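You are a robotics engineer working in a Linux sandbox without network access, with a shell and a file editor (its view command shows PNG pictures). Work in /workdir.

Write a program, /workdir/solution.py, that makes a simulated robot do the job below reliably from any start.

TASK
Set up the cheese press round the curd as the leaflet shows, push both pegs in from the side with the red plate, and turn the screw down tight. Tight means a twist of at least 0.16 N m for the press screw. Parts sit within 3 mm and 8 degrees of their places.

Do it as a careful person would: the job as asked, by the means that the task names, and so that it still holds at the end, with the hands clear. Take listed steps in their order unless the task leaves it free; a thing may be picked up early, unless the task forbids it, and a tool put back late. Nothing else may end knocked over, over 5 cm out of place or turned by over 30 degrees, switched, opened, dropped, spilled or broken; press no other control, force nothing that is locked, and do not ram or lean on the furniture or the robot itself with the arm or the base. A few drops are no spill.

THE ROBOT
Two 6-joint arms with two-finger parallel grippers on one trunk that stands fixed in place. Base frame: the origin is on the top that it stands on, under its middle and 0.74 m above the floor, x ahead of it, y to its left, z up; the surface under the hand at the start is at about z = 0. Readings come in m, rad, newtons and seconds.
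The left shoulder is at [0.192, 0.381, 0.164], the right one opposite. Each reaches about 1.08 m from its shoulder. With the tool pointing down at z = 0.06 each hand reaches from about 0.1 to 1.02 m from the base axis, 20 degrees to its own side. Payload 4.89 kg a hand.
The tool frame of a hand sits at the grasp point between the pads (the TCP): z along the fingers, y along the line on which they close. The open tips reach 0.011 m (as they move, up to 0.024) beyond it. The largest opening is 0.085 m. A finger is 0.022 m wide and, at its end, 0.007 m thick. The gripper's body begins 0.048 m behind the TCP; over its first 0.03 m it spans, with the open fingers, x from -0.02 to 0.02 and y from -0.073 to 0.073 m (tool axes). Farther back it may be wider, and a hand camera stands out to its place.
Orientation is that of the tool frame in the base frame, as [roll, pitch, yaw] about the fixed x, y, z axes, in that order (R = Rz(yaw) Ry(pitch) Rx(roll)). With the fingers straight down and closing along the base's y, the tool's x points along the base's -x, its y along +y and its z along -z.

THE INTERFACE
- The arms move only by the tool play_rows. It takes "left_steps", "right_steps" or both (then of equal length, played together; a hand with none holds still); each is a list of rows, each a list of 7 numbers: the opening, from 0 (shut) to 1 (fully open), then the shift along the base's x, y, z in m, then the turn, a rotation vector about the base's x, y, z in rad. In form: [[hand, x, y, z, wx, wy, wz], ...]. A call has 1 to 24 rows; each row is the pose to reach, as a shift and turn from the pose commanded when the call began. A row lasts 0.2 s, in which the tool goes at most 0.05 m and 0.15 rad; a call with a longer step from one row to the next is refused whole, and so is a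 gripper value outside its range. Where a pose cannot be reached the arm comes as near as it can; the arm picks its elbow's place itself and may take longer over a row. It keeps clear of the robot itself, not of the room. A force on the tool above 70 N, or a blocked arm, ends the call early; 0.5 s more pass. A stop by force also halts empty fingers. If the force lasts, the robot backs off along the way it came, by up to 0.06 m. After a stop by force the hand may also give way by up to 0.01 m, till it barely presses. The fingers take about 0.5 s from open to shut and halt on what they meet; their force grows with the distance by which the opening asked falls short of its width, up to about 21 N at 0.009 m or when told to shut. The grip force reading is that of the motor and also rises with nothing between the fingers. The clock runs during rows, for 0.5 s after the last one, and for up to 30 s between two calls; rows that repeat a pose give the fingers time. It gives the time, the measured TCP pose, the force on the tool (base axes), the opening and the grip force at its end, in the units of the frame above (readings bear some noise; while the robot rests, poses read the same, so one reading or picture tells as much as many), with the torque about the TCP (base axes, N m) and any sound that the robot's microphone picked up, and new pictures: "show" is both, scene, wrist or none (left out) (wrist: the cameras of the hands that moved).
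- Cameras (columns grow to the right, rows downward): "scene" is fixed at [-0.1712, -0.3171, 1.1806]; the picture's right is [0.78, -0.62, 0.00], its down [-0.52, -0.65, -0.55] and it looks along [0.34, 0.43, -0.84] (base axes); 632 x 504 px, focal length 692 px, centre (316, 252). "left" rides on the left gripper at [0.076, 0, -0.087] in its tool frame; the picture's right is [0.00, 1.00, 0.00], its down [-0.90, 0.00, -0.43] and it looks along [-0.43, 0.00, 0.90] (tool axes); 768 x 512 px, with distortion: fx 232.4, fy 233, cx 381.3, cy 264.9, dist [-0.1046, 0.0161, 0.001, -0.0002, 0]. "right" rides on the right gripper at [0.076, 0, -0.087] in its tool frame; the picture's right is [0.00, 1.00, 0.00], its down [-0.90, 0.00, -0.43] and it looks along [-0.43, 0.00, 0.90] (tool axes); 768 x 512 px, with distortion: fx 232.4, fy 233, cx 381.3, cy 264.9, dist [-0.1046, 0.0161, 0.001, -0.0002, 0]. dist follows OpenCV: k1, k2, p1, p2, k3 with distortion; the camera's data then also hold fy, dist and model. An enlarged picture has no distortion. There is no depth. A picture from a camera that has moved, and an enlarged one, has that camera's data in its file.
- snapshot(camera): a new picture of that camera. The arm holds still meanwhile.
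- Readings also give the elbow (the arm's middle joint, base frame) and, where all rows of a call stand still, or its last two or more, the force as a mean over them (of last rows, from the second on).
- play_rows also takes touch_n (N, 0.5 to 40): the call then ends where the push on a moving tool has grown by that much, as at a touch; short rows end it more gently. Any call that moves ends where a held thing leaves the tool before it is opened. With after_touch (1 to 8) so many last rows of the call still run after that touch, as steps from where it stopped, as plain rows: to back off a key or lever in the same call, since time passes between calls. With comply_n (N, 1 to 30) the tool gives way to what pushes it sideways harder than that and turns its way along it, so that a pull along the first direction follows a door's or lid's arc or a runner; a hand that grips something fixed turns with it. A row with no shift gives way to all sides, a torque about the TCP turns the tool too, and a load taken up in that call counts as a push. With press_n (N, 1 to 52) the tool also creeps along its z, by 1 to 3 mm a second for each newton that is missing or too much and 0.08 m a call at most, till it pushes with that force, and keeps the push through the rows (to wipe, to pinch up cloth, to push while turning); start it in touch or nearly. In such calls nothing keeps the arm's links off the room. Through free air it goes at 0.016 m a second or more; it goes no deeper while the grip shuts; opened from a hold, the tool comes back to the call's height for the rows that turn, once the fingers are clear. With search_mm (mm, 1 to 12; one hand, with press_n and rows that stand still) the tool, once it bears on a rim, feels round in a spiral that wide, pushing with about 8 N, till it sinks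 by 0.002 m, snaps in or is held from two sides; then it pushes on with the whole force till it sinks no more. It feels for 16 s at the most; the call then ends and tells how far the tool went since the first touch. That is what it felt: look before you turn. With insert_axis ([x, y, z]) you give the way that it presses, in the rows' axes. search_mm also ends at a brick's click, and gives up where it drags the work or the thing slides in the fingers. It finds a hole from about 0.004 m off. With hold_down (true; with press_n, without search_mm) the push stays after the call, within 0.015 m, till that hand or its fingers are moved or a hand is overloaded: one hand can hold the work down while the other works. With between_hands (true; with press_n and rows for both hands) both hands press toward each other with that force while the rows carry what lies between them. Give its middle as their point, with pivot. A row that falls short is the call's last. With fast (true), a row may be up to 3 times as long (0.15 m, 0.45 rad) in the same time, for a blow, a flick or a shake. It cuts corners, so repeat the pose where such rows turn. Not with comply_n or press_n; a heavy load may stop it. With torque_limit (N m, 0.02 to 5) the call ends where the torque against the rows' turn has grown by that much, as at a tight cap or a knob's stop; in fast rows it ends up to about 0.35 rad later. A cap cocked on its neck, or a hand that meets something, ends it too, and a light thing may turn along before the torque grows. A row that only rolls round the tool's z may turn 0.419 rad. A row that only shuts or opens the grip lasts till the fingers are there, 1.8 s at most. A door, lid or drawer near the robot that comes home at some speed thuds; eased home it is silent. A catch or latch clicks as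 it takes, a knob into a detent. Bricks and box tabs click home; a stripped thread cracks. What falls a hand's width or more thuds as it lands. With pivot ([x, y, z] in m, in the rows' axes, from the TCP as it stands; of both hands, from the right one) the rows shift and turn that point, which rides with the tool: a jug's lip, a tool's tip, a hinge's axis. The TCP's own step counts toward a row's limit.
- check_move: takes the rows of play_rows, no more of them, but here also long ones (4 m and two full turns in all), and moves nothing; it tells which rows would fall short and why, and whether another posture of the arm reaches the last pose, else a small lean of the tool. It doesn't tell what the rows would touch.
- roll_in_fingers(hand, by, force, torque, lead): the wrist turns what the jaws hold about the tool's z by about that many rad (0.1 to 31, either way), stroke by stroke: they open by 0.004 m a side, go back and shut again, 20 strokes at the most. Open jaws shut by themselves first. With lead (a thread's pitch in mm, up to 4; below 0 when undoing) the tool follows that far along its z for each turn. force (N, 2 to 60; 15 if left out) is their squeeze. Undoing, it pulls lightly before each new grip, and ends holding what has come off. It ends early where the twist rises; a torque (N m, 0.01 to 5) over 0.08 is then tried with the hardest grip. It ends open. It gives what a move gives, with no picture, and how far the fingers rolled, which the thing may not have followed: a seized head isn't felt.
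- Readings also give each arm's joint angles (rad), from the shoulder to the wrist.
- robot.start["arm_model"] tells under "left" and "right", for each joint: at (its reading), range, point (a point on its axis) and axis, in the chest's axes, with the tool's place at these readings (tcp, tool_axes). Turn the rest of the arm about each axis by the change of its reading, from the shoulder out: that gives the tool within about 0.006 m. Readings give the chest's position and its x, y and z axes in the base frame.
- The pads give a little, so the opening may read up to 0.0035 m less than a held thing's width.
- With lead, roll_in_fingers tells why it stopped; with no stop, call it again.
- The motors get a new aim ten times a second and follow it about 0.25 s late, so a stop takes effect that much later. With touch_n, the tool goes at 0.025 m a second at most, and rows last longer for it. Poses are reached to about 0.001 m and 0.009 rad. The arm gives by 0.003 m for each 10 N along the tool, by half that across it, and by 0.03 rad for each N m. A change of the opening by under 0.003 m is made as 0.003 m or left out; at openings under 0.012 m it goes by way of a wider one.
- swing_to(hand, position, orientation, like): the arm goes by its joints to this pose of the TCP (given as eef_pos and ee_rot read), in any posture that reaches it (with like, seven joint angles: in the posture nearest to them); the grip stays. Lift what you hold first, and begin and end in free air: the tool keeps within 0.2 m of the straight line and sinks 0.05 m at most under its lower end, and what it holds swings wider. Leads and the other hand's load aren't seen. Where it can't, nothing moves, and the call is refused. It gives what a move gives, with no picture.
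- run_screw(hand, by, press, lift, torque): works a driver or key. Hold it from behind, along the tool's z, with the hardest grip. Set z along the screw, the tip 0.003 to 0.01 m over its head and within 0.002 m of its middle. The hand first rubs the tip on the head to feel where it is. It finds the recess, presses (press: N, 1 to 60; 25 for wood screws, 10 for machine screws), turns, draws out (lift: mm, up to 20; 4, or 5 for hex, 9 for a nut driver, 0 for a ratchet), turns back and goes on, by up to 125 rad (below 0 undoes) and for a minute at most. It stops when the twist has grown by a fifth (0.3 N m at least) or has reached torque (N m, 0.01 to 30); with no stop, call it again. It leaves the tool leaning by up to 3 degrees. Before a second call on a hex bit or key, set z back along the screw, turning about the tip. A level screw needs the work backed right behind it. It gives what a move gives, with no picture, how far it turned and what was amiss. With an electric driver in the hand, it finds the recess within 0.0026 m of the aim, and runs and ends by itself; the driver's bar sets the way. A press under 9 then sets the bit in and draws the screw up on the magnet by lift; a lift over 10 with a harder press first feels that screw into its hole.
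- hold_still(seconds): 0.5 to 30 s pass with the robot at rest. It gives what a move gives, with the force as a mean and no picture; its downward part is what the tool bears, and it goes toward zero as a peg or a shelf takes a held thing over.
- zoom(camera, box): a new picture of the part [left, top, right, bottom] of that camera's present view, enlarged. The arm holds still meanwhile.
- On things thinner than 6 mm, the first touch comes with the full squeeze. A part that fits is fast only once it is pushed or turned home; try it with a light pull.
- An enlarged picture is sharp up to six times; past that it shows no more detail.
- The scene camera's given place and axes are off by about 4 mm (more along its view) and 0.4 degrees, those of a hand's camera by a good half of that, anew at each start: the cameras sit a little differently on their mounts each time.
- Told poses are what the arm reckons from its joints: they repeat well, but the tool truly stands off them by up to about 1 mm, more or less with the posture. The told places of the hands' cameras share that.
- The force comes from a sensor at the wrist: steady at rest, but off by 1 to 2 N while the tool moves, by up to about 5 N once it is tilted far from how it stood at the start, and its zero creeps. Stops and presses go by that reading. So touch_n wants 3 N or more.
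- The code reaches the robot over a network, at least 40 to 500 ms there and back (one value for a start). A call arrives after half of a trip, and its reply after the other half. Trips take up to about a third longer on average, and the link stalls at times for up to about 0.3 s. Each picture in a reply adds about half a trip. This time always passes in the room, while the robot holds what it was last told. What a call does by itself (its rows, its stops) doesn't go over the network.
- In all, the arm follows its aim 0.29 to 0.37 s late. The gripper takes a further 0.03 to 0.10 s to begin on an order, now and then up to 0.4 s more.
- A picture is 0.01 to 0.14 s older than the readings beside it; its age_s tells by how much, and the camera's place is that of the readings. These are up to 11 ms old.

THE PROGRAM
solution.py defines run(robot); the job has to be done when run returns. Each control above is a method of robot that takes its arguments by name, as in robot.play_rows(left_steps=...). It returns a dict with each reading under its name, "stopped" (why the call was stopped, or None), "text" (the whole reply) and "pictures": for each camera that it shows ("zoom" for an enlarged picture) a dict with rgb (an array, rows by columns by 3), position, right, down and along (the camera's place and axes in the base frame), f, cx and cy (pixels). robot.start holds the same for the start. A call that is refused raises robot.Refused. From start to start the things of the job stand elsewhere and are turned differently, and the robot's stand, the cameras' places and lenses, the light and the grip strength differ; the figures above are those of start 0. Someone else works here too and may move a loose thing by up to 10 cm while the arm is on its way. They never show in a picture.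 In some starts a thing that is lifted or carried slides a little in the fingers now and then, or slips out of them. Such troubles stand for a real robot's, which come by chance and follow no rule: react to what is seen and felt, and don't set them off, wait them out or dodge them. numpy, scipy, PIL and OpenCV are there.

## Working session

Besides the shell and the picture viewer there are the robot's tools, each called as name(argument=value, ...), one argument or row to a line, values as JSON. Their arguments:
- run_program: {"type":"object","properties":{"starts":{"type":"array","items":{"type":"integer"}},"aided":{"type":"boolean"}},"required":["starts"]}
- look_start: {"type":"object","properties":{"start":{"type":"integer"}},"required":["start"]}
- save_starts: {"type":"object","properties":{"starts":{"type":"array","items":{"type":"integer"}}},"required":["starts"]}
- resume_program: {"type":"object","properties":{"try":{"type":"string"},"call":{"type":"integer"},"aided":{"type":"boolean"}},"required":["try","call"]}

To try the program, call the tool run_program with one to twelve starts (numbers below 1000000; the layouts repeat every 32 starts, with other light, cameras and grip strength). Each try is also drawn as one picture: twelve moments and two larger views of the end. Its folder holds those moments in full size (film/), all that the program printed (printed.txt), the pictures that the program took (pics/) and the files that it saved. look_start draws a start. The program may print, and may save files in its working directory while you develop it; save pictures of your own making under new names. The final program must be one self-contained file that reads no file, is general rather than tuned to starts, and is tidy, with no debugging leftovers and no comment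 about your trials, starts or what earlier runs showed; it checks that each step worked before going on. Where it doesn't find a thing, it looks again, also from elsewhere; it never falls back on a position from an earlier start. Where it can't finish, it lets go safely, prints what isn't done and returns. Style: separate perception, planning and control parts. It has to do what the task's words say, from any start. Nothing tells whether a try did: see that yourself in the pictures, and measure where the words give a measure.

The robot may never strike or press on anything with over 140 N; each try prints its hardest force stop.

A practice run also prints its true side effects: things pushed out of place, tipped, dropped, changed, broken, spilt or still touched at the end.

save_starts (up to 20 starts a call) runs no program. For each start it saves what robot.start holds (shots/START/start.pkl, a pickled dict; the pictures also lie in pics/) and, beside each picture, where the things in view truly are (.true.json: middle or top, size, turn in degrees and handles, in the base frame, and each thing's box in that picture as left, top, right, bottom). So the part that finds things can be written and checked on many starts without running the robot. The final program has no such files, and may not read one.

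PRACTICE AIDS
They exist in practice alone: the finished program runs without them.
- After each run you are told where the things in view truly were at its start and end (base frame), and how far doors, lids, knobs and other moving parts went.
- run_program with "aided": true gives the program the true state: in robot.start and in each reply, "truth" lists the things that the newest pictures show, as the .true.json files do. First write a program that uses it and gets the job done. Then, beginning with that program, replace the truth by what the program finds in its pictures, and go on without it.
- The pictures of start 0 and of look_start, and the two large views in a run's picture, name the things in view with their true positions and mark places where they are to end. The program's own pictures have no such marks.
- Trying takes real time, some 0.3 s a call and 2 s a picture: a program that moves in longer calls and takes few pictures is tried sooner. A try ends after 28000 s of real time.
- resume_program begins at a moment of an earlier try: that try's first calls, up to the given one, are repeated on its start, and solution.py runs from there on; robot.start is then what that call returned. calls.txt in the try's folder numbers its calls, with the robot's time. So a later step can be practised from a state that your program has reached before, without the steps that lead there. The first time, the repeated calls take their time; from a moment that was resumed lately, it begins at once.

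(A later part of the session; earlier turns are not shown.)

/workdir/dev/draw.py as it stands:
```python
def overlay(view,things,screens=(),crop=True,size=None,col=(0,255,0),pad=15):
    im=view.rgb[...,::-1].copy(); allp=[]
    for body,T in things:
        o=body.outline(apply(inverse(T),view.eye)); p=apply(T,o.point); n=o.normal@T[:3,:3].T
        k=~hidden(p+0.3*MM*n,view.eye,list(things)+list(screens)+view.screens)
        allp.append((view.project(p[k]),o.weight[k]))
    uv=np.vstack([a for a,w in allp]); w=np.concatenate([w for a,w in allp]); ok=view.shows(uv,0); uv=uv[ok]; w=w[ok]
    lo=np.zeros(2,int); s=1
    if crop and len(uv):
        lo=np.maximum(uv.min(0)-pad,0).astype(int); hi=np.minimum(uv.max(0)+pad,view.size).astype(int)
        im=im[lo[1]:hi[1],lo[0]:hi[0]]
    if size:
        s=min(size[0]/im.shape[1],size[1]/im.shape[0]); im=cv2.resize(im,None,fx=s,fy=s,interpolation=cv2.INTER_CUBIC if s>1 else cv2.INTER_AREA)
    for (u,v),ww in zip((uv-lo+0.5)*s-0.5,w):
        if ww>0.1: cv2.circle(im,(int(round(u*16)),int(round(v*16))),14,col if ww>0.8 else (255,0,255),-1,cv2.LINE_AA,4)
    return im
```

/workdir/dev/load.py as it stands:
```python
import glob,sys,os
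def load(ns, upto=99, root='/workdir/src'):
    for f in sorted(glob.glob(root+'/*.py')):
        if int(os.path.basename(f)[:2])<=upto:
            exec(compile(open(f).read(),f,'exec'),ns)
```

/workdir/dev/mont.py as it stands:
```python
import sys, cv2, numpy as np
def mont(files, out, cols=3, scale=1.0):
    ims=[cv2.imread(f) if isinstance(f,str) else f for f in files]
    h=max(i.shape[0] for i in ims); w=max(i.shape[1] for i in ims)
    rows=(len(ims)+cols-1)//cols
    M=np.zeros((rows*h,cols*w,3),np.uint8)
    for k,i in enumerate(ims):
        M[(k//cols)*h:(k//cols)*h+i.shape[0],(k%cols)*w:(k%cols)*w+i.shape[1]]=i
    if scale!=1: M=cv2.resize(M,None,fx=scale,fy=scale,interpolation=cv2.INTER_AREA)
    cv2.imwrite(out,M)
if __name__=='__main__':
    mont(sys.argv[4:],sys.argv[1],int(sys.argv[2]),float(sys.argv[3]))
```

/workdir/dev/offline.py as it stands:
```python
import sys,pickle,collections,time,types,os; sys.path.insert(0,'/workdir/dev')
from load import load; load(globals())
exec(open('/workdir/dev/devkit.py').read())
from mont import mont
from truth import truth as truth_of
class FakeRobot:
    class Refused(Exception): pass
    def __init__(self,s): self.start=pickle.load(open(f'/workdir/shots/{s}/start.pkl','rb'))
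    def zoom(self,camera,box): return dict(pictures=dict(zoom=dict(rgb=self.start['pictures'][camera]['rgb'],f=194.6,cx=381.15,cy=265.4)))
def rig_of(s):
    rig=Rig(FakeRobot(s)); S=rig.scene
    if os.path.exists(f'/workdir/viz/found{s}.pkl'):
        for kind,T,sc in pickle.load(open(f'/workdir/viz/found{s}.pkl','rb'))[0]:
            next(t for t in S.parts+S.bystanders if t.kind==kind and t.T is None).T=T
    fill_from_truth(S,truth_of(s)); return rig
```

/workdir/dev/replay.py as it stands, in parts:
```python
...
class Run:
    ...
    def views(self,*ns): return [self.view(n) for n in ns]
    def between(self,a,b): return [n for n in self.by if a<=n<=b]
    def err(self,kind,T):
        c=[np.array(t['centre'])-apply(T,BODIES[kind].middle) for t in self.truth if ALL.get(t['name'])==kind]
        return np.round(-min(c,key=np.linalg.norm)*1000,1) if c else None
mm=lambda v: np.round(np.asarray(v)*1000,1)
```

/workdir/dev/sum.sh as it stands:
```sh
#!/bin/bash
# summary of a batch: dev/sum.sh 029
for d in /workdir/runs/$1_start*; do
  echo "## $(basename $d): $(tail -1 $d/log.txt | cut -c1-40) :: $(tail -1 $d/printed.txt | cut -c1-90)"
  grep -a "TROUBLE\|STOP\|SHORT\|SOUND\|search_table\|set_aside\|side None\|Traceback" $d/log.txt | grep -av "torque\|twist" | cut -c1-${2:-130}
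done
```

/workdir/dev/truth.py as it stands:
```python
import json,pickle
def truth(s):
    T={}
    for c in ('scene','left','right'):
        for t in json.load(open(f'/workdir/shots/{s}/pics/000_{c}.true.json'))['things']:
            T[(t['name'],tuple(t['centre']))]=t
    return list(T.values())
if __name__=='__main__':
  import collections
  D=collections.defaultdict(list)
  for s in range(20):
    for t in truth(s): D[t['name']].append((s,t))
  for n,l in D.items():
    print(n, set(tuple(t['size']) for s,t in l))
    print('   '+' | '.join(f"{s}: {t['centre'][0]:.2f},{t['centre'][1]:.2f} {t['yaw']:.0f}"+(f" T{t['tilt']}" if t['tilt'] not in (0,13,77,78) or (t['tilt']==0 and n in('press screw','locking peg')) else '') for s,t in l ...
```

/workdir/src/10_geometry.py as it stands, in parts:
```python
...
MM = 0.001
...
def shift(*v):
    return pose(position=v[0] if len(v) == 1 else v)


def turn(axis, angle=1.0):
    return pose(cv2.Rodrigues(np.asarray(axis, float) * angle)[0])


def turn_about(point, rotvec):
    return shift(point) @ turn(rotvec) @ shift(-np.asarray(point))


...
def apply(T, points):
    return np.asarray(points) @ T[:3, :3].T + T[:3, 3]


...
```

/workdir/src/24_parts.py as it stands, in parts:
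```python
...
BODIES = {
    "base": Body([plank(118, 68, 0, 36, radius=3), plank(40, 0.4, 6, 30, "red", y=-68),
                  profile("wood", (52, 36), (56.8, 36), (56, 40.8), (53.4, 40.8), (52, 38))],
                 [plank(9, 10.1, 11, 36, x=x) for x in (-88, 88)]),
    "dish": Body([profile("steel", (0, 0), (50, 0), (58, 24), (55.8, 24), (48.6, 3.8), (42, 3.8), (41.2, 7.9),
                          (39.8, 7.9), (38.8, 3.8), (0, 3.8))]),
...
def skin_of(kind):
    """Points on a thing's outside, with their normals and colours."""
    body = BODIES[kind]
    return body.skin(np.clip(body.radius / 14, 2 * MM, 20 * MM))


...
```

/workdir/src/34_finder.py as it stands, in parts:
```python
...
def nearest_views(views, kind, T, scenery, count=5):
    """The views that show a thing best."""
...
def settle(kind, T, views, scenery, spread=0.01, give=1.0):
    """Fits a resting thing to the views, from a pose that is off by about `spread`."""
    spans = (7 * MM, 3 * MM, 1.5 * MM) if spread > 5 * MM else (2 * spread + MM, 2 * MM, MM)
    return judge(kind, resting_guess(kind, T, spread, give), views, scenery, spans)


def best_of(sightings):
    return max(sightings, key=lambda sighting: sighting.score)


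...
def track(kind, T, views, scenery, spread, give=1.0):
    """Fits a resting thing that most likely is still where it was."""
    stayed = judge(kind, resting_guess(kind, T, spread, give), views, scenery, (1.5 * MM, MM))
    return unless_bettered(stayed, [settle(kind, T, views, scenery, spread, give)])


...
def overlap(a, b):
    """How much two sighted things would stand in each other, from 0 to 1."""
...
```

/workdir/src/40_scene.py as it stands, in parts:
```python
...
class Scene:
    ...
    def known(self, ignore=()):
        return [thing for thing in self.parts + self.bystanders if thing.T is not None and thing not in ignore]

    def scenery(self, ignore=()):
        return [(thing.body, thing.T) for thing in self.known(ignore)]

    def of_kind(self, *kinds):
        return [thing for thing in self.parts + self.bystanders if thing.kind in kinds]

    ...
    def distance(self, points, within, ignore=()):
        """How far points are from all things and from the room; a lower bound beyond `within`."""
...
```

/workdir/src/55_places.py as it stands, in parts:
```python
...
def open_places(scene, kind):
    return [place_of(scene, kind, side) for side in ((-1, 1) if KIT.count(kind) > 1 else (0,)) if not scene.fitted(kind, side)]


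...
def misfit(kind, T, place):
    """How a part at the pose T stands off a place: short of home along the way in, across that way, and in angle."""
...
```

run_program(
  starts=[64,67,71,75,78,66],
  aided=true,
)

```text
start 64: the program ran to its end; ended at 828 s after 345 calls; force stops 0; side effects: none; picture: runs/039_start64/film.png
truly, at the start (base frame, m): cheese press base middle [0.361, 0.31, 0.021], turned -93.0 degrees; press post middle [0.243, 0.046, 0.096], turned -158.0 degrees; locking peg middle [0.264, 0.142, 0.006], turned 11.0 degrees; press post middle [0.145, 0.092, 0.096], turned -155.0 degrees; locking peg middle [0.14, -0.036, 0.006], turned 98.0 degrees; whey dish middle [0.188, 0.529, 0.012], turned 19.0 degrees; drainer middle [0.226, 0.714, 0.009], turned 7.0 degrees; round curd middle [0.515, 0.611, 0.018], turned -93.0 degrees; mould hoop middle [0.42, 0.503, 0.026], turned 135.0 degrees; follower middle [0.118, 0.295, 0.017], turned 111.0 degrees; pressure block middle [0.095, 0.189, 0.013], turned -154.0 degrees; cross beam middle [0.249, 0.319, 0.015], turned -90.0 degrees; press screw middle [0.516, 0.08, 0.016], turned 165.0 degrees; leaflet middle [0.619, 0.355, 0.133], turned -90.0 degrees; post holder middle [0.445, 0.06, 0.017], turned -90.0 degrees; yellow lollipop middle [0.355, -0.157, 0.037], turned -90.0 degrees
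truly, at the end (base frame, m): cheese press base middle [0.361, 0.31, 0.021], turned -93.0 degrees; press post middle [0.243, 0.046, 0.096], turned -158.0 degrees; locking peg middle [0.264, 0.142, 0.006], turned 11.0 degrees; press post middle [0.145, 0.092, 0.096], turned -155.0 degrees; locking peg middle [0.14, -0.036, 0.006], turned 98.0 degrees; whey dish middle [0.361, 0.31, 0.048], turned -59.0 degrees; drainer middle [0.361, 0.311, 0.049], turned -76.0 degrees; round curd middle [0.359, 0.311, 0.063], turned -127.0 degrees; mould hoop middle [0.361, 0.31, 0.071], turned 105.0 degrees; follower middle [0.361, 0.31, 0.097], turned 140.0 degrees; pressure block middle [0.361, 0.31, 0.115], turned -169.0 degrees; cross beam middle [0.249, 0.319, 0.015], turned -90.0 degrees; press screw middle [0.516, 0.08, 0.016], turned 165.0 degrees; curd saucer middle [0.41, 0.635, 0.004], turned -90.0 degrees; garden board middle [0.38, -0.515, 0.011], turned -90.0 degrees; leaflet middle [0.618, -0.515, 0.133], turned -90.0 degrees
trouble: the block slipped out of the right hand
giving up: the block was not found
not done: the block is not fitted; the post is not fitted; the post is not fitted; the beam is not fitted; the peg is not fitted; the peg is not fitted; the screw is not fitted; the screw is not tight

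start 67: the program ran to its end; ended at 769 s after 294 calls; force stops 0; side effects: none; picture: runs/039_start67/film.png
truly, at the start (base frame, m): cheese press base middle [0.362, 0.306, 0.021], turned -88.0 degrees; press post middle [0.083, -0.067, 0.096], turned -154.0 degrees; locking peg middle [0.556, -0.041, 0.006], turned -53.0 degrees; press post middle [0.477, 0.369, 0.096], turned -69.0 degrees; locking peg middle [0.214, 0.15, 0.006], turned -59.0 degrees; whey dish middle [0.262, 0.543, 0.012], turned -87.0 degrees; drainer middle [0.144, 0.682, 0.009], turned -149.0 degrees; round curd middle [0.315, 0.67, 0.018], turned -103.0 degrees; mould hoop middle [0.392, 0.51, 0.026], turned 113.0 degrees; follower middle [0.155, 0.266, 0.017], turned 77.0 degrees; pressure block middle [0.332, 0.085, 0.013], turned -179.0 degrees; cross beam middle [0.239, 0.333, 0.015], turned -86.0 degrees; press screw middle [0.248, 0.065, 0.016], turned -95.0 degrees; post holder middle [0.445, 0.06, 0.017], turned -90.0 degrees; gingerbread man middle [0.46, -0.145, 0.045], turned -90.0 degrees; yellow lollipop middle [0.355, -0.157, 0.037], turned -90.0 degrees
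truly, at the end (base frame, m): cheese press base middle [0.362, 0.306, 0.021], turned -88.0 degrees; press post middle [0.083, -0.067, 0.096], turned -154.0 degrees; locking peg middle [0.556, -0.041, 0.006], turned -53.0 degrees; press post middle [0.477, 0.369, 0.096], turned -69.0 degrees; locking peg middle [0.214, 0.15, 0.006], turned -59.0 degrees; whey dish middle [0.362, 0.305, 0.048], turned -144.0 degrees; drainer middle [0.361, 0.306, 0.049], turned 108.0 degrees; round curd middle [0.357, 0.311, 0.063], turned -163.0 degrees; mould hoop middle [0.392, 0.51, 0.026], turned 113.0 degrees; follower middle [0.155, 0.266, 0.017], turned 77.0 degrees; pressure block middle [0.332, 0.085, 0.013], turned -179.0 degrees; cross beam middle [0.239, 0.333, 0.015], turned -86.0 degrees; press screw middle [0.248, 0.065, 0.016], turned -95.0 degrees; curd saucer middle [0.41, 0.635, 0.004], turned -90.0 degrees; garden board middle [0.38, -0.515, 0.011], turned -90.0 degrees; leaflet middle [0.618, -0.515, 0.133], turned -90.0 degrees
truly, parts that move: hall door handle turns from 0 (shut) to 40 (open) degrees: -0 at the start, -0 to -0 on the way, -0 at the end
trouble: the left hand's grip was unsteady
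trouble: the curd can't be brought to its place as it is held
trouble: the curd is not where it was seen
giving up: the curd was not found
not done: the curd is not fitted; the hoop is not fitted; the follower is not fitted; the block is not fitted; the post is not fitted; the post is not fitted; the beam is not fitted; the peg is not fitted; the peg is not fitted; the screw is not fitted; the screw is not tight

start 71: the program ran to its end; ended at 1282 s after 591 calls; force stops 0; side effects: none; picture: runs/039_start71/film.png
truly, at the start (base frame, m): cheese press base middle [0.368, 0.017, 0.021], turned -87.0 degrees; press post middle [0.381, -0.247, 0.096], turned 0.0 degrees; locking peg middle [0.175, -0.217, 0.006], turned -151.0 degrees; press post middle [0.483, -0.071, 0.096], turned 132.0 degrees; locking peg middle [0.315, -0.249, 0.006], turned 56.0 degrees; whey dish middle [0.291, 0.228, 0.012], turned -90.0 degrees; drainer middle [0.164, 0.252, 0.009], turned -145.0 degrees; round curd middle [0.438, 0.213, 0.018], turned 53.0 degrees; mould hoop middle [0.301, 0.457, 0.026], turned 136.0 degrees; follower middle [0.335, -0.159, 0.017], turned 17.0 degrees; pressure block middle [0.44, -0.373, 0.013], turned 154.0 degrees; cross beam middle [0.241, -0.071, 0.015], turned 86.0 degrees; press screw middle [0.035, -0.177, 0.016], turned -81.0 degrees; leaflet middle [0.627, 0.066, 0.133], turned -90.0 degrees; post holder middle [0.445, -0.24, 0.017], turned -90.0 degrees; gingerbread man middle [0.46, -0.445, 0.045], turned -90.0 degrees
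truly, at the end (base frame, m): cheese press base middle [0.368, 0.017, 0.021], turned -87.0 degrees; press post middle [0.373, -0.071, 0.107], turned 93.0 degrees; locking peg middle [0.369, -0.072, 0.182], turned -85.0 degrees; press post middle [0.363, 0.105, 0.107], turned 93.0 degrees; locking peg middle [0.358, 0.104, 0.182], turned -85.0 degrees; whey dish middle [0.368, 0.017, 0.048], turned -101.0 degrees; drainer middle [0.368, 0.017, 0.049], turned 41.0 degrees; round curd middle [0.368, 0.016, 0.063], turned 25.0 degrees; mould hoop middle [0.368, 0.017, 0.071], turned 64.0 degrees; follower middle [0.368, 0.017, 0.097], turned 35.0 degrees; pressure block middle [0.369, 0.017, 0.115], turned 172.0 degrees; cross beam middle [0.368, 0.017, 0.169], turned 93.0 degrees; press screw middle [0.368, 0.017, 0.173], turned -156.0 degrees; door gable middle [0.475, -0.575, 0.059], turned -90.0 degrees; side wall middle [0.375, -0.575, 0.038], turned -90.0 degrees; leaflet middle [0.618, -0.815, 0.133], turned -90.0 degrees
trouble: the drainer slipped out of the left hand
trouble: the peg slipped out of the right hand
the press is set up, pegged and tight

start 75: the program ran to its end; ended at 655 s after 290 calls; force stops 0; side effects: none; picture: runs/039_start75/film.png
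truly, at the start (base frame, m): cheese press base middle [0.379, 0.006, 0.021], turned -87.0 degrees; press post middle [0.597, -0.195, 0.096], turned 55.0 degrees; locking peg middle [0.334, -0.168, 0.006], turned 30.0 degrees; press post middle [0.518, -0.251, 0.096], turned -2.0 degrees; whey dish middle [0.228, 0.267, 0.012], turned 82.0 degrees; round curd middle [0.368, 0.247, 0.018], turned 173.0 degrees; mould hoop middle [0.454, 0.202, 0.026], turned -12.0 degrees; follower middle [0.117, -0.114, 0.017], turned -76.0 degrees; pressure block middle [0.347, -0.267, 0.013], turned 120.0 degrees; cross beam middle [0.234, 0.016, 0.015], turned -70.0 degrees; press screw middle [0.245, -0.252, 0.016], turned 168.0 degrees; leaflet middle [0.619, 0.055, 0.133], turned -90.0 degrees; gingerbread man middle [0.46, -0.445, 0.045], turned -90.0 degrees; post holder middle [0.445, -0.24, 0.017], turned -90.0 degrees; door gable middle [0.475, -0.575, 0.059], turned -90.0 degrees; curd saucer middle [0.41, 0.335, 0.004], turned -90.0 degrees
truly, at the end (base frame, m): cheese press base middle [0.379, 0.006, 0.021], turned -87.0 degrees; press post middle [0.597, -0.195, 0.096], turned 55.0 degrees; locking peg middle [0.334, -0.168, 0.006], turned 30.0 degrees; press post middle [0.518, -0.251, 0.096], turned -2.0 degrees; locking peg middle [0.172, -0.354, 0.006], turned 21.0 degrees; whey dish middle [0.379, 0.005, 0.048], turned 70.0 degrees; drainer middle [0.379, 0.005, 0.049], turned 89.0 degrees; round curd middle [0.379, 0.006, 0.063], turned 145.0 degrees; mould hoop middle [0.379, 0.005, 0.071], turned -41.0 degrees; follower middle [0.117, -0.114, 0.017], turned -76.0 degrees; pressure block middle [0.347, -0.267, 0.013], turned 120.0 degrees; cross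 beam middle [0.234, 0.016, 0.015], turned -70.0 degrees; press screw middle [0.245, -0.252, 0.016], turned 168.0 degrees; door gable middle [0.475, -0.575, 0.059], turned -90.0 degrees; side wall middle [0.375, -0.575, 0.038], turned -90.0 degrees; leaflet middle [0.618, -0.815, 0.133], turned -90.0 degrees
trouble: the hoop slipped out of the left hand
giving up: the hoop was not found
not done: the hoop is not fitted; the follower is not fitted; the block is not fitted; the post is not fitted; the post is not fitted; the beam is not fitted; the peg is not fitted; the peg is not fitted; the screw is not fitted; the screw is not tight

start 78: the program ran to its end; ended at 1626 s after 663 calls; force stops 0; side effects: none; picture: runs/039_start78/film.png
truly, at the start (base frame, m): cheese press base middle [0.337, 0.225, 0.021], turned -87.0 degrees; press post middle [0.466, 0.157, 0.096], turned 36.0 degrees; locking peg middle [0.34, -0.135, 0.006], turned 83.0 degrees; press post middle [0.365, 0.045, 0.096], turned -63.0 degrees; locking peg middle [0.553, -0.17, 0.006], turned -63.0 degrees; whey dish middle [0.248, 0.421, 0.012], turned -89.0 degrees; drainer middle [0.276, 0.573, 0.009], turned 68.0 degrees; round curd middle [0.55, 0.586, 0.018], turned -52.0 degrees; mould hoop middle [0.448, 0.413, 0.026], turned 99.0 degrees; follower middle [0.268, 0.041, 0.017], turned 97.0 degrees; pressure block middle [0.126, 0.028, 0.013], turned 142.0 degrees; cross beam middle [0.123, 0.174, 0.015], turned 44.0 degrees; press screw middle [0.293, -0.038, 0.016], turned -82.0 degrees; curd saucer middle [0.41, 0.535, 0.004], turned -90.0 degrees; post holder middle [0.445, -0.04, 0.017], turned -90.0 degrees; peg rest middle [0.26, -0.14,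 0.007], turned -90.0 degrees
truly, at the end (base frame, m): cheese press base middle [0.337, 0.226, 0.021], turned -87.0 degrees; press post middle [0.341, 0.138, 0.107], turned 92.0 degrees; locking peg middle [0.337, 0.138, 0.182], turned -88.0 degrees; press post middle [0.333, 0.314, 0.107], turned 92.0 degrees; locking peg middle [0.328, 0.314, 0.182], turned -85.0 degrees; whey dish middle [0.337, 0.226, 0.048], turned -145.0 degrees; drainer middle [0.337, 0.226, 0.049], turned -5.0 degrees; round curd middle [0.338, 0.226, 0.063], turned -94.0 degrees; mould hoop middle [0.337, 0.226, 0.071], turned 72.0 degrees; follower middle [0.336, 0.226, 0.097], turned 130.0 degrees; pressure block middle [0.336, 0.226, 0.115], turned -171.0 degrees; cross beam middle [0.337, 0.226, 0.169], turned -88.0 degrees; press screw middle [0.337, 0.226, 0.173], turned 156.0 degrees; garden board middle [0.38, -0.615, 0.011], turned -90.0 degrees; leaflet middle [0.618, -0.615, 0.133], turned -90.0 degrees; curd saucer middle [0.41, 0.535, 0.004], turned -90.0 degrees
trouble: the drainer slipped out of the left hand
trouble: the beam slipped out of the right hand
trouble: the peg slipped out of the left hand
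trouble: the screw slipped out of the left hand
trouble: the screw does not seem to sit right
the press is set up, pegged and tight

start 66: the program ran to its end; ended at 1493 s after 689 calls; force stops 0; side effects: none; picture: runs/039_start66/film.png
truly, at the start (base frame, m): cheese press base middle [0.349, 0.012, 0.021], turned 91.0 degrees; press post middle [0.181, -0.185, 0.096], turned 175.0 degrees; locking peg middle [0.316, -0.348, 0.006], turned -2.0 degrees; press post middle [0.592, -0.237, 0.096], turned 13.0 degrees; locking peg middle [0.252, -0.197, 0.006], turned 58.0 degrees; whey dish middle [0.144, 0.274, 0.012], turned 128.0 degrees; drainer middle [0.318, 0.472, 0.009], turned -74.0 degrees; round curd middle [0.273, 0.362, 0.018], turned 87.0 degrees; mould hoop middle [0.432, 0.228, 0.026], turned 36.0 degrees; follower middle [0.355, -0.174, 0.017], turned -59.0 degrees; pressure block middle [0.247, -0.261, 0.013], turned 96.0 degrees; cross beam middle [0.181, 0.024, 0.015], turned -100.0 degrees; press screw middle [0.406, -0.338, 0.016], turned -146.0 degrees; gingerbread man middle [0.46, -0.445, 0.045], turned -90.0 degrees; leaflet middle [0.61, 0.028, 0.133], turned -89.0 degrees; post holder middle [0.445, -0.24, 0.017], turned -90.0 degrees
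truly, at the end (base frame, m): cheese press base middle [0.349, 0.012, 0.021], turned 91.0 degrees; press post middle [0.35, -0.076, 0.107], turned -89.0 degrees; locking peg middle [0.356, -0.076, 0.182], turned 93.0 degrees; press post middle [0.347, 0.1, 0.107], turned 91.0 degrees; locking peg middle [0.351, 0.1, 0.182], turned -89.0 degrees; whey dish middle [0.349, 0.012, 0.048], turned 129.0 degrees; drainer middle [0.349, 0.011, 0.049], turned -163.0 degrees; mould hoop middle [0.349, 0.011, 0.071], turned 22.0 degrees; follower middle [0.349, 0.011, 0.097], turned -43.0 degrees; pressure block middle [0.349, 0.011, 0.115], turned 142.0 degrees; cross beam middle [0.349, 0.012, 0.169], turned -89.0 degrees; press screw middle [0.349, 0.012, 0.173], turned -110.0 degrees; door gable middle [0.475, -0.575, 0.059], turned -90.0 degrees; side wall middle [0.375, -0.575, 0.038], turned -90.0 degrees; garden board middle [0.38, -0.815, 0.011], turned -90.0 degrees; leaflet middle [0.619, -0.815, 0.133], turned -90.0 degrees
trouble: the peg slipped out of the right hand
trouble: the peg is not where it was seen
trouble: the peg is not where it was seen
the press is set up, pegged and tight
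```

```bash
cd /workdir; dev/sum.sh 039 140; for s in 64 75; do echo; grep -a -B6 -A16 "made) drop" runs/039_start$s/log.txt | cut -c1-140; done
```

```text
## 039_start64: [345 828s c288] END :: not done: the block is not fitted; the post is not fitted; the post is not fitted; the bea
[211 464s c96]   STOP (made) drop of block at [0.362 0.312 0.131]
[212 467s c96] TROUBLE the block slipped out of the right hand
[228 516s c106] -- search_table 
[286 644s c175]   STOP (off) block [0.361, 0.31, 0.115] tilt 0 9000 mm
[286 644s c175] -- search_table 
## 039_start66: [689 1493s c353] END :: the press is set up, pegged and tight
[305 537s c106]   SOUND thud
[305 540s c106]   STOP (made) drop of peg at [0.397 0.1   0.183]
[306 541s c106] TROUBLE the peg slipped out of the right hand
[319 580s c115] -- search_table 
[377 680s c160]   STOP (off) peg [0.518, 0.102, 0.029] tilt 125 494 mm
[410 766s c205] == peg peg left cost 9.26 g2.80 w8/26 tilt 16 side None at [-0.039 -0.42   0.099] park -1.0
[417 821s c211] TROUBLE the peg is not where it was seen
[429 853s c220] -- search_table 
[458 896s c242]   STOP (off) peg [0.518, 0.102, 0.029] tilt 125 11 mm
[458 896s c267] == peg peg left cost 8.69 g2.79 w8/26 tilt 45 side None at [0.507 0.101 0.03 ] park -1.0
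[462 931s c268] TROUBLE the peg is not where it was seen
[476 969s c307] == peg peg left cost 13.62 g3.29 w8/15 tilt 18 side None at [0.516 0.102 0.029] park -1.0
## 039_start67: [294 769s c340] END :: not done: the curd is not fitted; the hoop is not fitted; the follower is not fitted; the 
[137 335s c78]   SOUND thud
[137 339s c78]   STOP (made) drop of curd at [0.363 0.305 0.1  ]
[138 341s c78] TROUBLE the left hand's grip was unsteady
[151 359s c88] TROUBLE the curd can't be brought to its place as it is held
[152 364s c88] -- set_aside 
[168 407s c93]   STOP (off) curd [0.357, 0.311, 0.063] tilt 0 653 mm
[173 432s c103] TROUBLE the curd is not where it was seen
[177 451s c106] -- search_table 
[235 579s c222]   STOP (off) curd [0.357, 0.311, 0.063] tilt 0 9000 mm
[235 579s c222] -- search_table 
## 039_start71: [591 1282s c206] END :: the press is set up, pegged and tight
[105 253s c88]   SOUND thud
[105 255s c88]   STOP (made) drop of drainer at [0.253 0.172 0.107]
[106 257s c88] TROUBLE the drainer slipped out of the left hand
[330 656s c147]   STOP play_rows stopped in row 4 (right hand): the held thing left the tool; the commanded pose is now the measured one
[331 659s c147] TROUBLE the peg slipped out of the right hand
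## 039_start75: [290 655s c362] END :: not done: the hoop is not fitted; the follower is not fitted; the block is not fitted; the
[159 337s c112]   STOP (made) drop of hoop at [0.379 0.006 0.131]
[160 339s c112] TROUBLE the hoop slipped out of the left hand
[173 373s c124] -- search_table 
[231 488s c224]   STOP (off) hoop [0.379, 0.005, 0.071] tilt 0 9000 mm
[231 488s c224] -- search_table 
## 039_start78: [663 1626s c237] END :: the press is set up, pegged and tight
[110 280s c79]   SOUND thud
[110 283s c79]   STOP (made) drop of drainer at [0.343 0.481 0.109]
[111 285s c79] TROUBLE the drainer slipped out of the left hand
[304 675s c122]   SOUND thud
[304 680s c122]   STOP (made) drop of beam at [0.195 0.102 0.303]
[305 682s c122] TROUBLE the beam slipped out of the right hand
[377 846s c148]   STOP (made) drop of peg at [0.268 0.31  0.202]
[378 848s c148] TROUBLE the peg slipped out of the left hand
[424 955s c165]   SOUND thud
[424 962s c165]   STOP (made) drop of screw at [0.313 0.215 0.264]
[425 964s c165] TROUBLE the screw slipped out of the left hand
[438 1003s c181] -- search_table 
[495 1140s c205] TROUBLE the screw does not seem to sit right

[202 445s c94]     go touch 5 -> False off[ 0.2 -0.6  0.1] F[-0.4 -0.3  0.3] gap 57.2
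[203 446s c94]     grip gap 40.0 f42.1
[206 450s c95]     held block 0.74 d[ 0.3 -0.2  0.5] r[-1. -5.  0.] e[-1.   0.2 -0.5]
[210 461s c95]     held block 0.85 d[ 1.  -0.3  0.4] r[  0. -25.   0.] e[-0.5  0.8 -0.1]
[210 461s c96]     refit base 0.93 v2 d[-1.2  1.   0. ] r3 e[-1.4  0.3 -0.5]
[210 461s c96]     refit follower 0.63 v2 d[ 0.6 -0.3  0.1] r0 e[-0.7  0.6 -0. ]
[211 464s c96]   STOP (made) drop of block at [0.362 0.312 0.131]
[212 467s c96]     grip gap 0.0 f32.8
[212 467s c96] TROUBLE the block slipped out of the right hand
[214 473s c96] -- look_again [0.363 0.312 0.133]
[228 516s c106] -- search_table 
[286 644s c175]   STOP (off) block [0.361, 0.31, 0.115] tilt 0 9000 mm
[286 644s c175] -- search_table 
[315 718s c178]     refit base 0.81 v4 d[0. 0. 0.] r0 e[-0.7 -0.   0.2]
[315 718s c192]     relocate_press True
[315 718s c193]     refit post 0.81 v4 d[-0.7  0.5 -0.2] r5 e[-0.4  0.8  0.1]
[315 718s c194]     refit post 0.82 v4 d[ 0.1  0.3 -0.6] r4 e[0.5 0.9 0.1]
[315 718s c194]     refit beam 0.86 v4 d[ 1.4 -0.1  1.7] r10 e[1.1 0.5 1.7]
[315 718s c194]     refit peg 0.95 v4 d[-0.  -0.4 -1. ] r6 e[-0.3  0.8 -0.4]
[315 718s c195]     refit peg 0.94 v4 d[0.7 0.4 0.2] r5 e[0.5 0.5 0.7]
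[315 718s c196]     refit screw 0.80 v4 d[ 0.2  0.  -0.5] r13 e[ 0.1  0.7 -0.1]
[315 718s c196]     refit leaflet 0.84 v4 d[-0.2  0.1  0.5] r2 
[315 718s c196]     refit holder 0.79 v4 d[-0.1  0.5  0.6] r7 

[151 324s c111]     refit hoop 0.73 v1 d[0. 0. 0.] r0 e[-0.3 -0.1  0.7]
[152 324s c112] |     found | hoop 0.76 [0.45 0.2 ]
[152 324s c112]     relocate True
[154 329s c112]     go touch 5 -> False off[-0.5  0.5  0.3] F[ 0.4 -0.2  0.4] gap 84.4
[155 330s c112]     grip gap 66.4 f28.3
[158 333s c112]     held hoop 0.84 d[ 0.2 -0.1  0.1] r[-2.  3.  0.] e[-0.3 -0.2  0.3]
[159 337s c112]   STOP (made) drop of hoop at [0.379 0.006 0.131]
[160 339s c112]     grip gap 0.0 f20.6
[160 339s c112] TROUBLE the hoop slipped out of the left hand
[160 339s c112] -- look_again [0.379 0.006 0.132]
[173 373s c124] -- search_table 
[202 422s c131]     refit rest 0.69 v4 d[0.5 0.1 0.3] r6 e[-0.2 -0.3  0.5]
[231 488s c179]     refit rest 0.68 v4 d[-0.1 -0.2 -0. ] r1 
[231 488s c224]   STOP (off) hoop [0.379, 0.005, 0.071] tilt 0 9000 mm
[231 488s c224] -- search_table 
[260 554s c228]     refit base 0.86 v4 d[-0.3 -0.1  0. ] r0 e[-0.9 -0.7  0. ]
[260 554s c228]     refit follower 0.80 v4 d[-0.2  0.   0.1] r2 e[-0.6 -0.  -0.8]
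[260 554s c228]     refit block 0.79 v4 d[-0.2  0.3 -0. ] r0 e[-0.3  0.   0.2]
[260 554s c229]     refit post 0.84 v4 d[-0.   0.3 -0.2] r42 e[-0.4  0.8 -0.7]
[260 554s c229]     refit post 0.76 v4 d[-0.2  0.4 -0.3] r29 e[ 0.   0.3 -0.6]
[260 554s c229]     refit beam 0.88 v4 d[-0.   0.   1.2] r4 e[-0.7  0.5  1.1]
[260 554s c230]     refit peg 0.94 v4 d[-0.4  0.5  0.1] r2 e[-0.2 -0.   0.2]
[260 554s c230]     refit peg 0.93 v4 d[-0.2  0.1 -0.3] r2 e[-0.5 -0.   1.1]
```

```bash
cd /workdir && grep -a -B8 -A50 "made) drop" runs/039_start67/log.txt | cut -c1-140
```

```text
[124 304s c74]   seat drainer True [0.1 0.3 5.1]
[124 304s c77] == curd curd left cost 2.21 g0.00 w56/74 tilt 0 side 0 at [0.314 0.67  0.018] park -1.0
[127 314s c77]     refit curd 0.90 v1 d[ 1.   0.2 -0.4] r1 e[ 0.4  0.1 -0.7]
[129 317s c77]     refit curd 0.89 v1 d[ 0.1 -0.2 -0.2] r0 e[ 0.5 -0.1 -1. ]
[131 322s c77]     go touch 5 -> False off[ 0.6 -0.1  0.1] F[-0.1 -0.6 -0.1] gap 73.6
[132 324s c77]     grip gap 51.5 f1.7
[135 328s c78]     held curd 0.84 d[-0.2 -0.6  0.9] r[ 0. -2. -3.] e[ 0.8  1.1 -2.1]
[137 335s c78]   SOUND thud
[137 339s c78]   STOP (made) drop of curd at [0.363 0.305 0.1  ]
[138 341s c78]     grip gap 51.2 f0.1
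[138 341s c78] TROUBLE the left hand's grip was unsteady
[139 341s c78]     held curd 0.41 d[8.4 3.6 5.1] r[ 11. -41.  11.] e[ -2.1 -11.4  32.4]
[142 344s c80]     held curd 0.66 d[ 8.1  9.3 27.1] r[ -6. -25. 100.] e[-0.7 -3.4 15.4]
[142 344s c81]     refit base 0.94 v2 d[-0.1 -0.3  0.3] r1 e[-0.2 -0.4 -1.2]
[142 344s c81]     refit drainer 0.78 v2 d[-1.   1.2 -0.1] r1 e[ 0.4  0.2 -1.3]
[145 349s c83]     held curd 0.58 d[ 9.2 13.8 43.5] r[ -8.  13. 157.] e[-0.3 -4.1 19.9]
[145 349s c83]     refit base 0.95 v2 d[0.3 0.  0.2] r0 e[ 0.1 -0.4 -1.1]
[145 349s c83]     refit drainer 0.78 v2 d[-0.1 -0.2 -0.1] r0 e[ 0.6  0.  -1.2]
[148 354s c85]     held curd 0.53 d[10.9 18.8 57.2] r[ -4. 110. 131.] e[-0.9 -4.3 23.1]
[148 354s c85]     refit base 0.95 v2 d[-0.3 -0.   0.1] r0 e[-0.2 -0.5 -1. ]
[148 354s c86]     refit drainer 0.82 v2 d[ 0.1  0.1 -0.1] r0 e[ 0.4  0.1 -1.2]
[151 359s c87]     held curd 0.56 d[15.2 24.3 73. ] r[-17. 214.  82.] e[-1.3 -5.3 21.1]
[151 359s c87]     refit base 0.93 v2 d[ 0.3 -0.2 -0.2] r1 e[ 0.1 -0.6 -1.2]
[151 359s c88]     refit drainer 0.83 v2 d[-0.  0. -0.] r0 e[ 0.7 -0.  -1.4]
[151 359s c88] TROUBLE the curd can't be brought to its place as it is held
[152 364s c88] -- set_aside 
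[155 376s c88]     go touch 4 -> False off[-0.1  0.1 -0.6] F[-0.2 -0.1  0. ] gap 51.2
[158 382s c88] -- look_again [0.26  0.641 0.018]
[168 407s c89]     refit curd 0.00 v4 d[0. 0. 0.] r0 e[-97.3 329.6 -45.1]
[168 407s c92] |     found | curd 0.68 [-0.01  0.85]
[168 407s c93]   STOP (off) curd [0.357, 0.311, 0.063] tilt 0 653 mm
[168 407s c102] == curd curd left cost 6.84 g1.41 w56/74 tilt 19 side 0 at [-0.008  0.853  0.058] park -1.0
[172 432s c102]     refit curd 0.00 v1 d[0. 0. 0.] r0 e[-364.6  541.7   -5.4]
[173 432s c103] |     found
[173 432s c103]     relocate False
[173 432s c103] TROUBLE the curd is not where it was seen
[173 432s c103] -- look_again [-0.008  0.853  0.058]
[177 451s c106] -- search_table 
[206 502s c127]     relocate_press True
[235 579s c189]     relocate_press True
[235 579s c222]   STOP (off) curd [0.357, 0.311, 0.063] tilt 0 9000 mm
[235 579s c222] -- search_table 
[264 657s c226]     refit base 0.81 v4 d[0. 0. 0.] r0 e[-0.  -0.3 -0. ]
[264 657s c243]     relocate_press True
[264 657s c244]     refit hoop 0.95 v4 d[-0.3  0.2 -0.4] r1 e[-0.3  0.4 -0.3]
[264 657s c244]     refit follower 0.77 v4 d[-0.4 -0.5  0.5] r1 e[-0.  -0.9 -0.5]
[264 657s c244]     refit block 0.78 v4 d[-0.4  0.3 -1.2] r1 e[ 0.8  0.2 -0.3]
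[264 657s c245]     refit post 0.80 v4 d[-0.1 -0.1 -1.1] r5 e[-0.4  0.4 -1.8]
[264 657s c245]     refit post 0.85 v4 d[ 0.7 -0.1  0.9] r13 e[ 1.3 -0.2  0.7]
[264 657s c245]     refit beam 0.85 v4 d[-0.6 -0.6 -0.4] r2 e[-0.4 -0.4 -0.6]
[264 657s c246]     refit peg 0.96 v4 d[-0.3  0.1  0.6] r4 e[0.1 0.4 0.1]
[264 657s c246]     refit peg 0.89 v4 d[-0.5 -0.2 -0.8] r2 e[ 0.6 -0.7 -0.3]
[264 657s c247]     refit screw 0.77 v4 d[ 0.1 -0.2 -0.8] r11 e[ 0.6 -0.4 -0.6]
[264 657s c247]     refit leaflet 0.86 v4 d[-0.3  0.4 -0.1] r2 
[264 657s c247]     refit holder 0.78 v4 d[-0.3 -0.1 -0.6] r2 
[264 657s c247]     refit rest 0.80 v4 d[ 0.4 -0.1  0. ] r0 e[ 1.  -0.3  0.5]
[264 657s c248]     refit saucer 0.90 v4 d[ 0.2  0.1 -1.4] r2 
[264 657s c250] |     found
[264 657s c266] |     found
```

```bash
cd /workdir && grep -ah "grip gap 5[01]\.[0-9] f[0-9]\.[0-9]$" runs/03[5-9]_start*/log.txt | awk '{print $NF}' | sort | uniq -c | tr '\n' ' '; cat > /tmp/a.py <<'EOF'
exec(open('/workdir/dev/replay.py').read())
exec(open('/workdir/dev/draw.py').read())
import time
def lowered(S,kind,T):
    drops=np.arange(0.09,-0.06,-0.002)
    pts=apply(T,skin_of(kind)[0][::3])[None]+drops[:,None,None]*Z
    free=(S.distance(pts,0.002).min(1)>-MM)&(pts[...,2].min(1)>-MM)
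    return shift(drops[max(int(np.argmin(np.append(free,False)))-1,0)]*Z)@T
for name,kind,a,b in (('039_start64','block',214,228),('039_start75','hoop',160,173),('039_start67','curd',177,206),('039_start71','drainer',106,122),('039_start78','drainer',111,126),('039_start78','screw',425,438),('038_start48','dish',84,96)):
    R=Run(name); ns=R.between(a,b); vs=R.views(*ns); S=R.rig.scene
    part=S.of_kind(kind)[0]; part.T=None
    P=open_places(S,kind)[0].T; sc=S.scenery()
    near=nearest_views(vs,kind,P,sc,4)
    t=time.time(); res=[]
    mid=apply(P,BODIES[kind].middle)
    starts=[P]+[lowered(S,kind,shift(d*u)@turn_about(mid,np.cross(u,Z)*k*0.012/BODIES[kind].radius)@P) for u in [apply(turn(Z,i*np.pi/3),X) for i in range(6)] for d in (0.006,0.014) for k in (-1,0,1)]
    t1=time.time()-t
    for T in starts:
        s=settle(kind,T,near,sc,give=30); res.append(s)
    s0=track(kind,P,near,sc,0.002)
    best=best_of(res)
    print(name,kind,len(near),[int(v.lens[0,0]) for v in near],f'stay {s0.score:.2f}/{s0.support:.2f}',R.err(kind,s0.T),f'best {best.score:.2f}/{best.support:.2f}',R.err(kind,best.T),mm(misfit(kind,best.T,open_places(S,kind)[0])),'ov',round(max(overlap(best,o) for o in S.known()),2),f'{t1:.1f}s {time.time()-t:.1f}s')
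EOF
python /tmp/a.py
```

```text
      1 f0.1       1 f0.8       2 f1.3       2 f1.6       6 f1.7       3 f1.9       6 f2.0       1 f2.1       1 f2.2       4 f2.3       1 f2.4       1 f2.5       2 f2.6       1 f2.8       1 f3.0 039_start64 block 4 [482, 401, 395, 382] stay 0.89/0.96 [ 0.1  0.4 -0. ] best 0.89/0.97 [0.1 0.3 0.1] [ 0.5  1.7 10.6] ov 0.0 1.0s 7.7s
039_start75 hoop 4 [476, 492, 442, 414] stay 0.64/0.93 [0.1 0.1 0.2] best 0.65/0.93 [0.1 0.  0.2] [0.5 0.5 2.1] ov 0.0 1.2s 11.0s
039_start67 curd 4 [259, 259, 259, 259] stay 0.77/0.87 [0.5 0.1 0. ] best 0.77/0.88 [0.5 0.1 0.5] [ 1.9  6.6 29.8] ov 0.0 0.9s 7.9s
039_start71 drainer 4 [554, 377, 499, 470] stay 0.00/0.29 [ 183.9 -219.2   38.8] best 0.00/0.44 [ 183.5 -218.5   37.1] [ -2.    3.2 449.1] ov 0.23 0.8s 8.2s
039_start78 drainer 4 [378, 390, 430, 431] stay 0.00/0.37 [  47.5 -333.    40.5] best 0.00/0.46 [  46.6 -335.    30.6] [-10.3   1.4 319.2] ov 0.53 0.8s 8.5s
039_start78 screw 4 [513, 394, 447, 465] stay 0.06/0.27 [378.4  76.6 166.6] best 0.08/0.33 [388.9  77.1 205.5] [ 38.6  11.4 293.1] ov 0.0 0.3s 8.4s
038_start48 dish 4 [407, 449, 433, 426] stay 0.01/0.31 [  78.7 -199.3   39.3] best 0.05/0.49 [  86.  -193.9   30.5] [ -6.2  10.2 283.2] ov 0.49 0.7s 16.2s
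```

```bash
cd /workdir && cat > /tmp/a.py <<'EOF'
import pickle,glob,numpy as np
KIT = ("base", "dish", "drainer", "curd", "hoop", "follower", "block", "post", "post", "beam", "peg", "peg", "screw")
exec(open('/workdir/dev/offline.py').read())
empty=[];curd={}
for d in sorted(glob.glob('/workdir/runs/03[5-9]_start*')):
    with open(d+'/looks.pkl','rb') as f:
        while True:
            try: l=pickle.load(f)
            except EOFError: break
            for n,a in zip(('left','right'),l['arms']):
                F,g=l['state'][n+'_grasp_force'],l['state'][n+'_finger_gap']
                if not a['load'] and .02<g: empty.append(F)
                if a['load'] and a['load'][0]==3: curd.setdefault(d[-11:],[]).append(F)
print(np.percentile(empty,[0,1,10,50,90,99,99.9,100]),len(empty))
for k,v in curd.items(): print(k,v[::2],end='; ')
EOF
python /tmp/a.py
```

```text
[0.  0.  0.  0.1 0.1 0.2 0.3 1.5] 7788
035_start10 [1.8, 1.7, 1.5]; 035_start15 [1.5, 1.3, 1.3, 1.8, 1.7, 1.4, 1.7, 1.8]; 035_start17 [2.0, 1.8, 2.0, 2.1, 1.6]; 035_start18 [2.0, 1.4, 1.9]; /035_start2 [2.3, 2.3, 2.8]; /035_start4 [1.9, 2.1, 1.8]; /035_start6 [2.0, 1.7, 2.1, 1.3, 1.4]; /035_start9 [1.6, 1.8, 1.6]; 036_start12 [1.6, 1.3, 1.7]; 036_start13 [1.9, 1.8, 1.5]; 036_start16 [2.0, 1.3, 1.9]; 036_start18 [1.7, 1.8, 1.9]; 036_start19 [2.2, 1.7, 1.2]; /036_start5 [1.0, 1.4, 1.3]; /036_start6 [1.5, 1.5, 1.8]; /036_start8 [1.8, 1.8, 2.0]; 038_start32 [1.6, 1.6, 1.4]; 038_start33 [1.9, 1.6, 2.1]; 038_start35 [2.1, 2.1, 2.0]; 038_start39 [1.6, 1.8, 0.8]; 038_start40 [2.3, 2.1, 2.0]; 038_start43 [2.1, 2.4, 1.8]; 038_start46 [1.6, 1.9, 1.7]; 038_start48 [0.8, 1.7, 1.4]; 039_start64 [2.7, 3.8, 3.1]; 039_start66 [1.1, 1.4, 1.6]; 039_start67 [1.9, 0.0, 0.0, 0.2, 0.0]; 039_start71 [1.9, 2.0, 1.8]; 039_start75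 [1.6, 1.9, 1.2]; 039_start78 [1.5, 1.3, 1.8]; 
```

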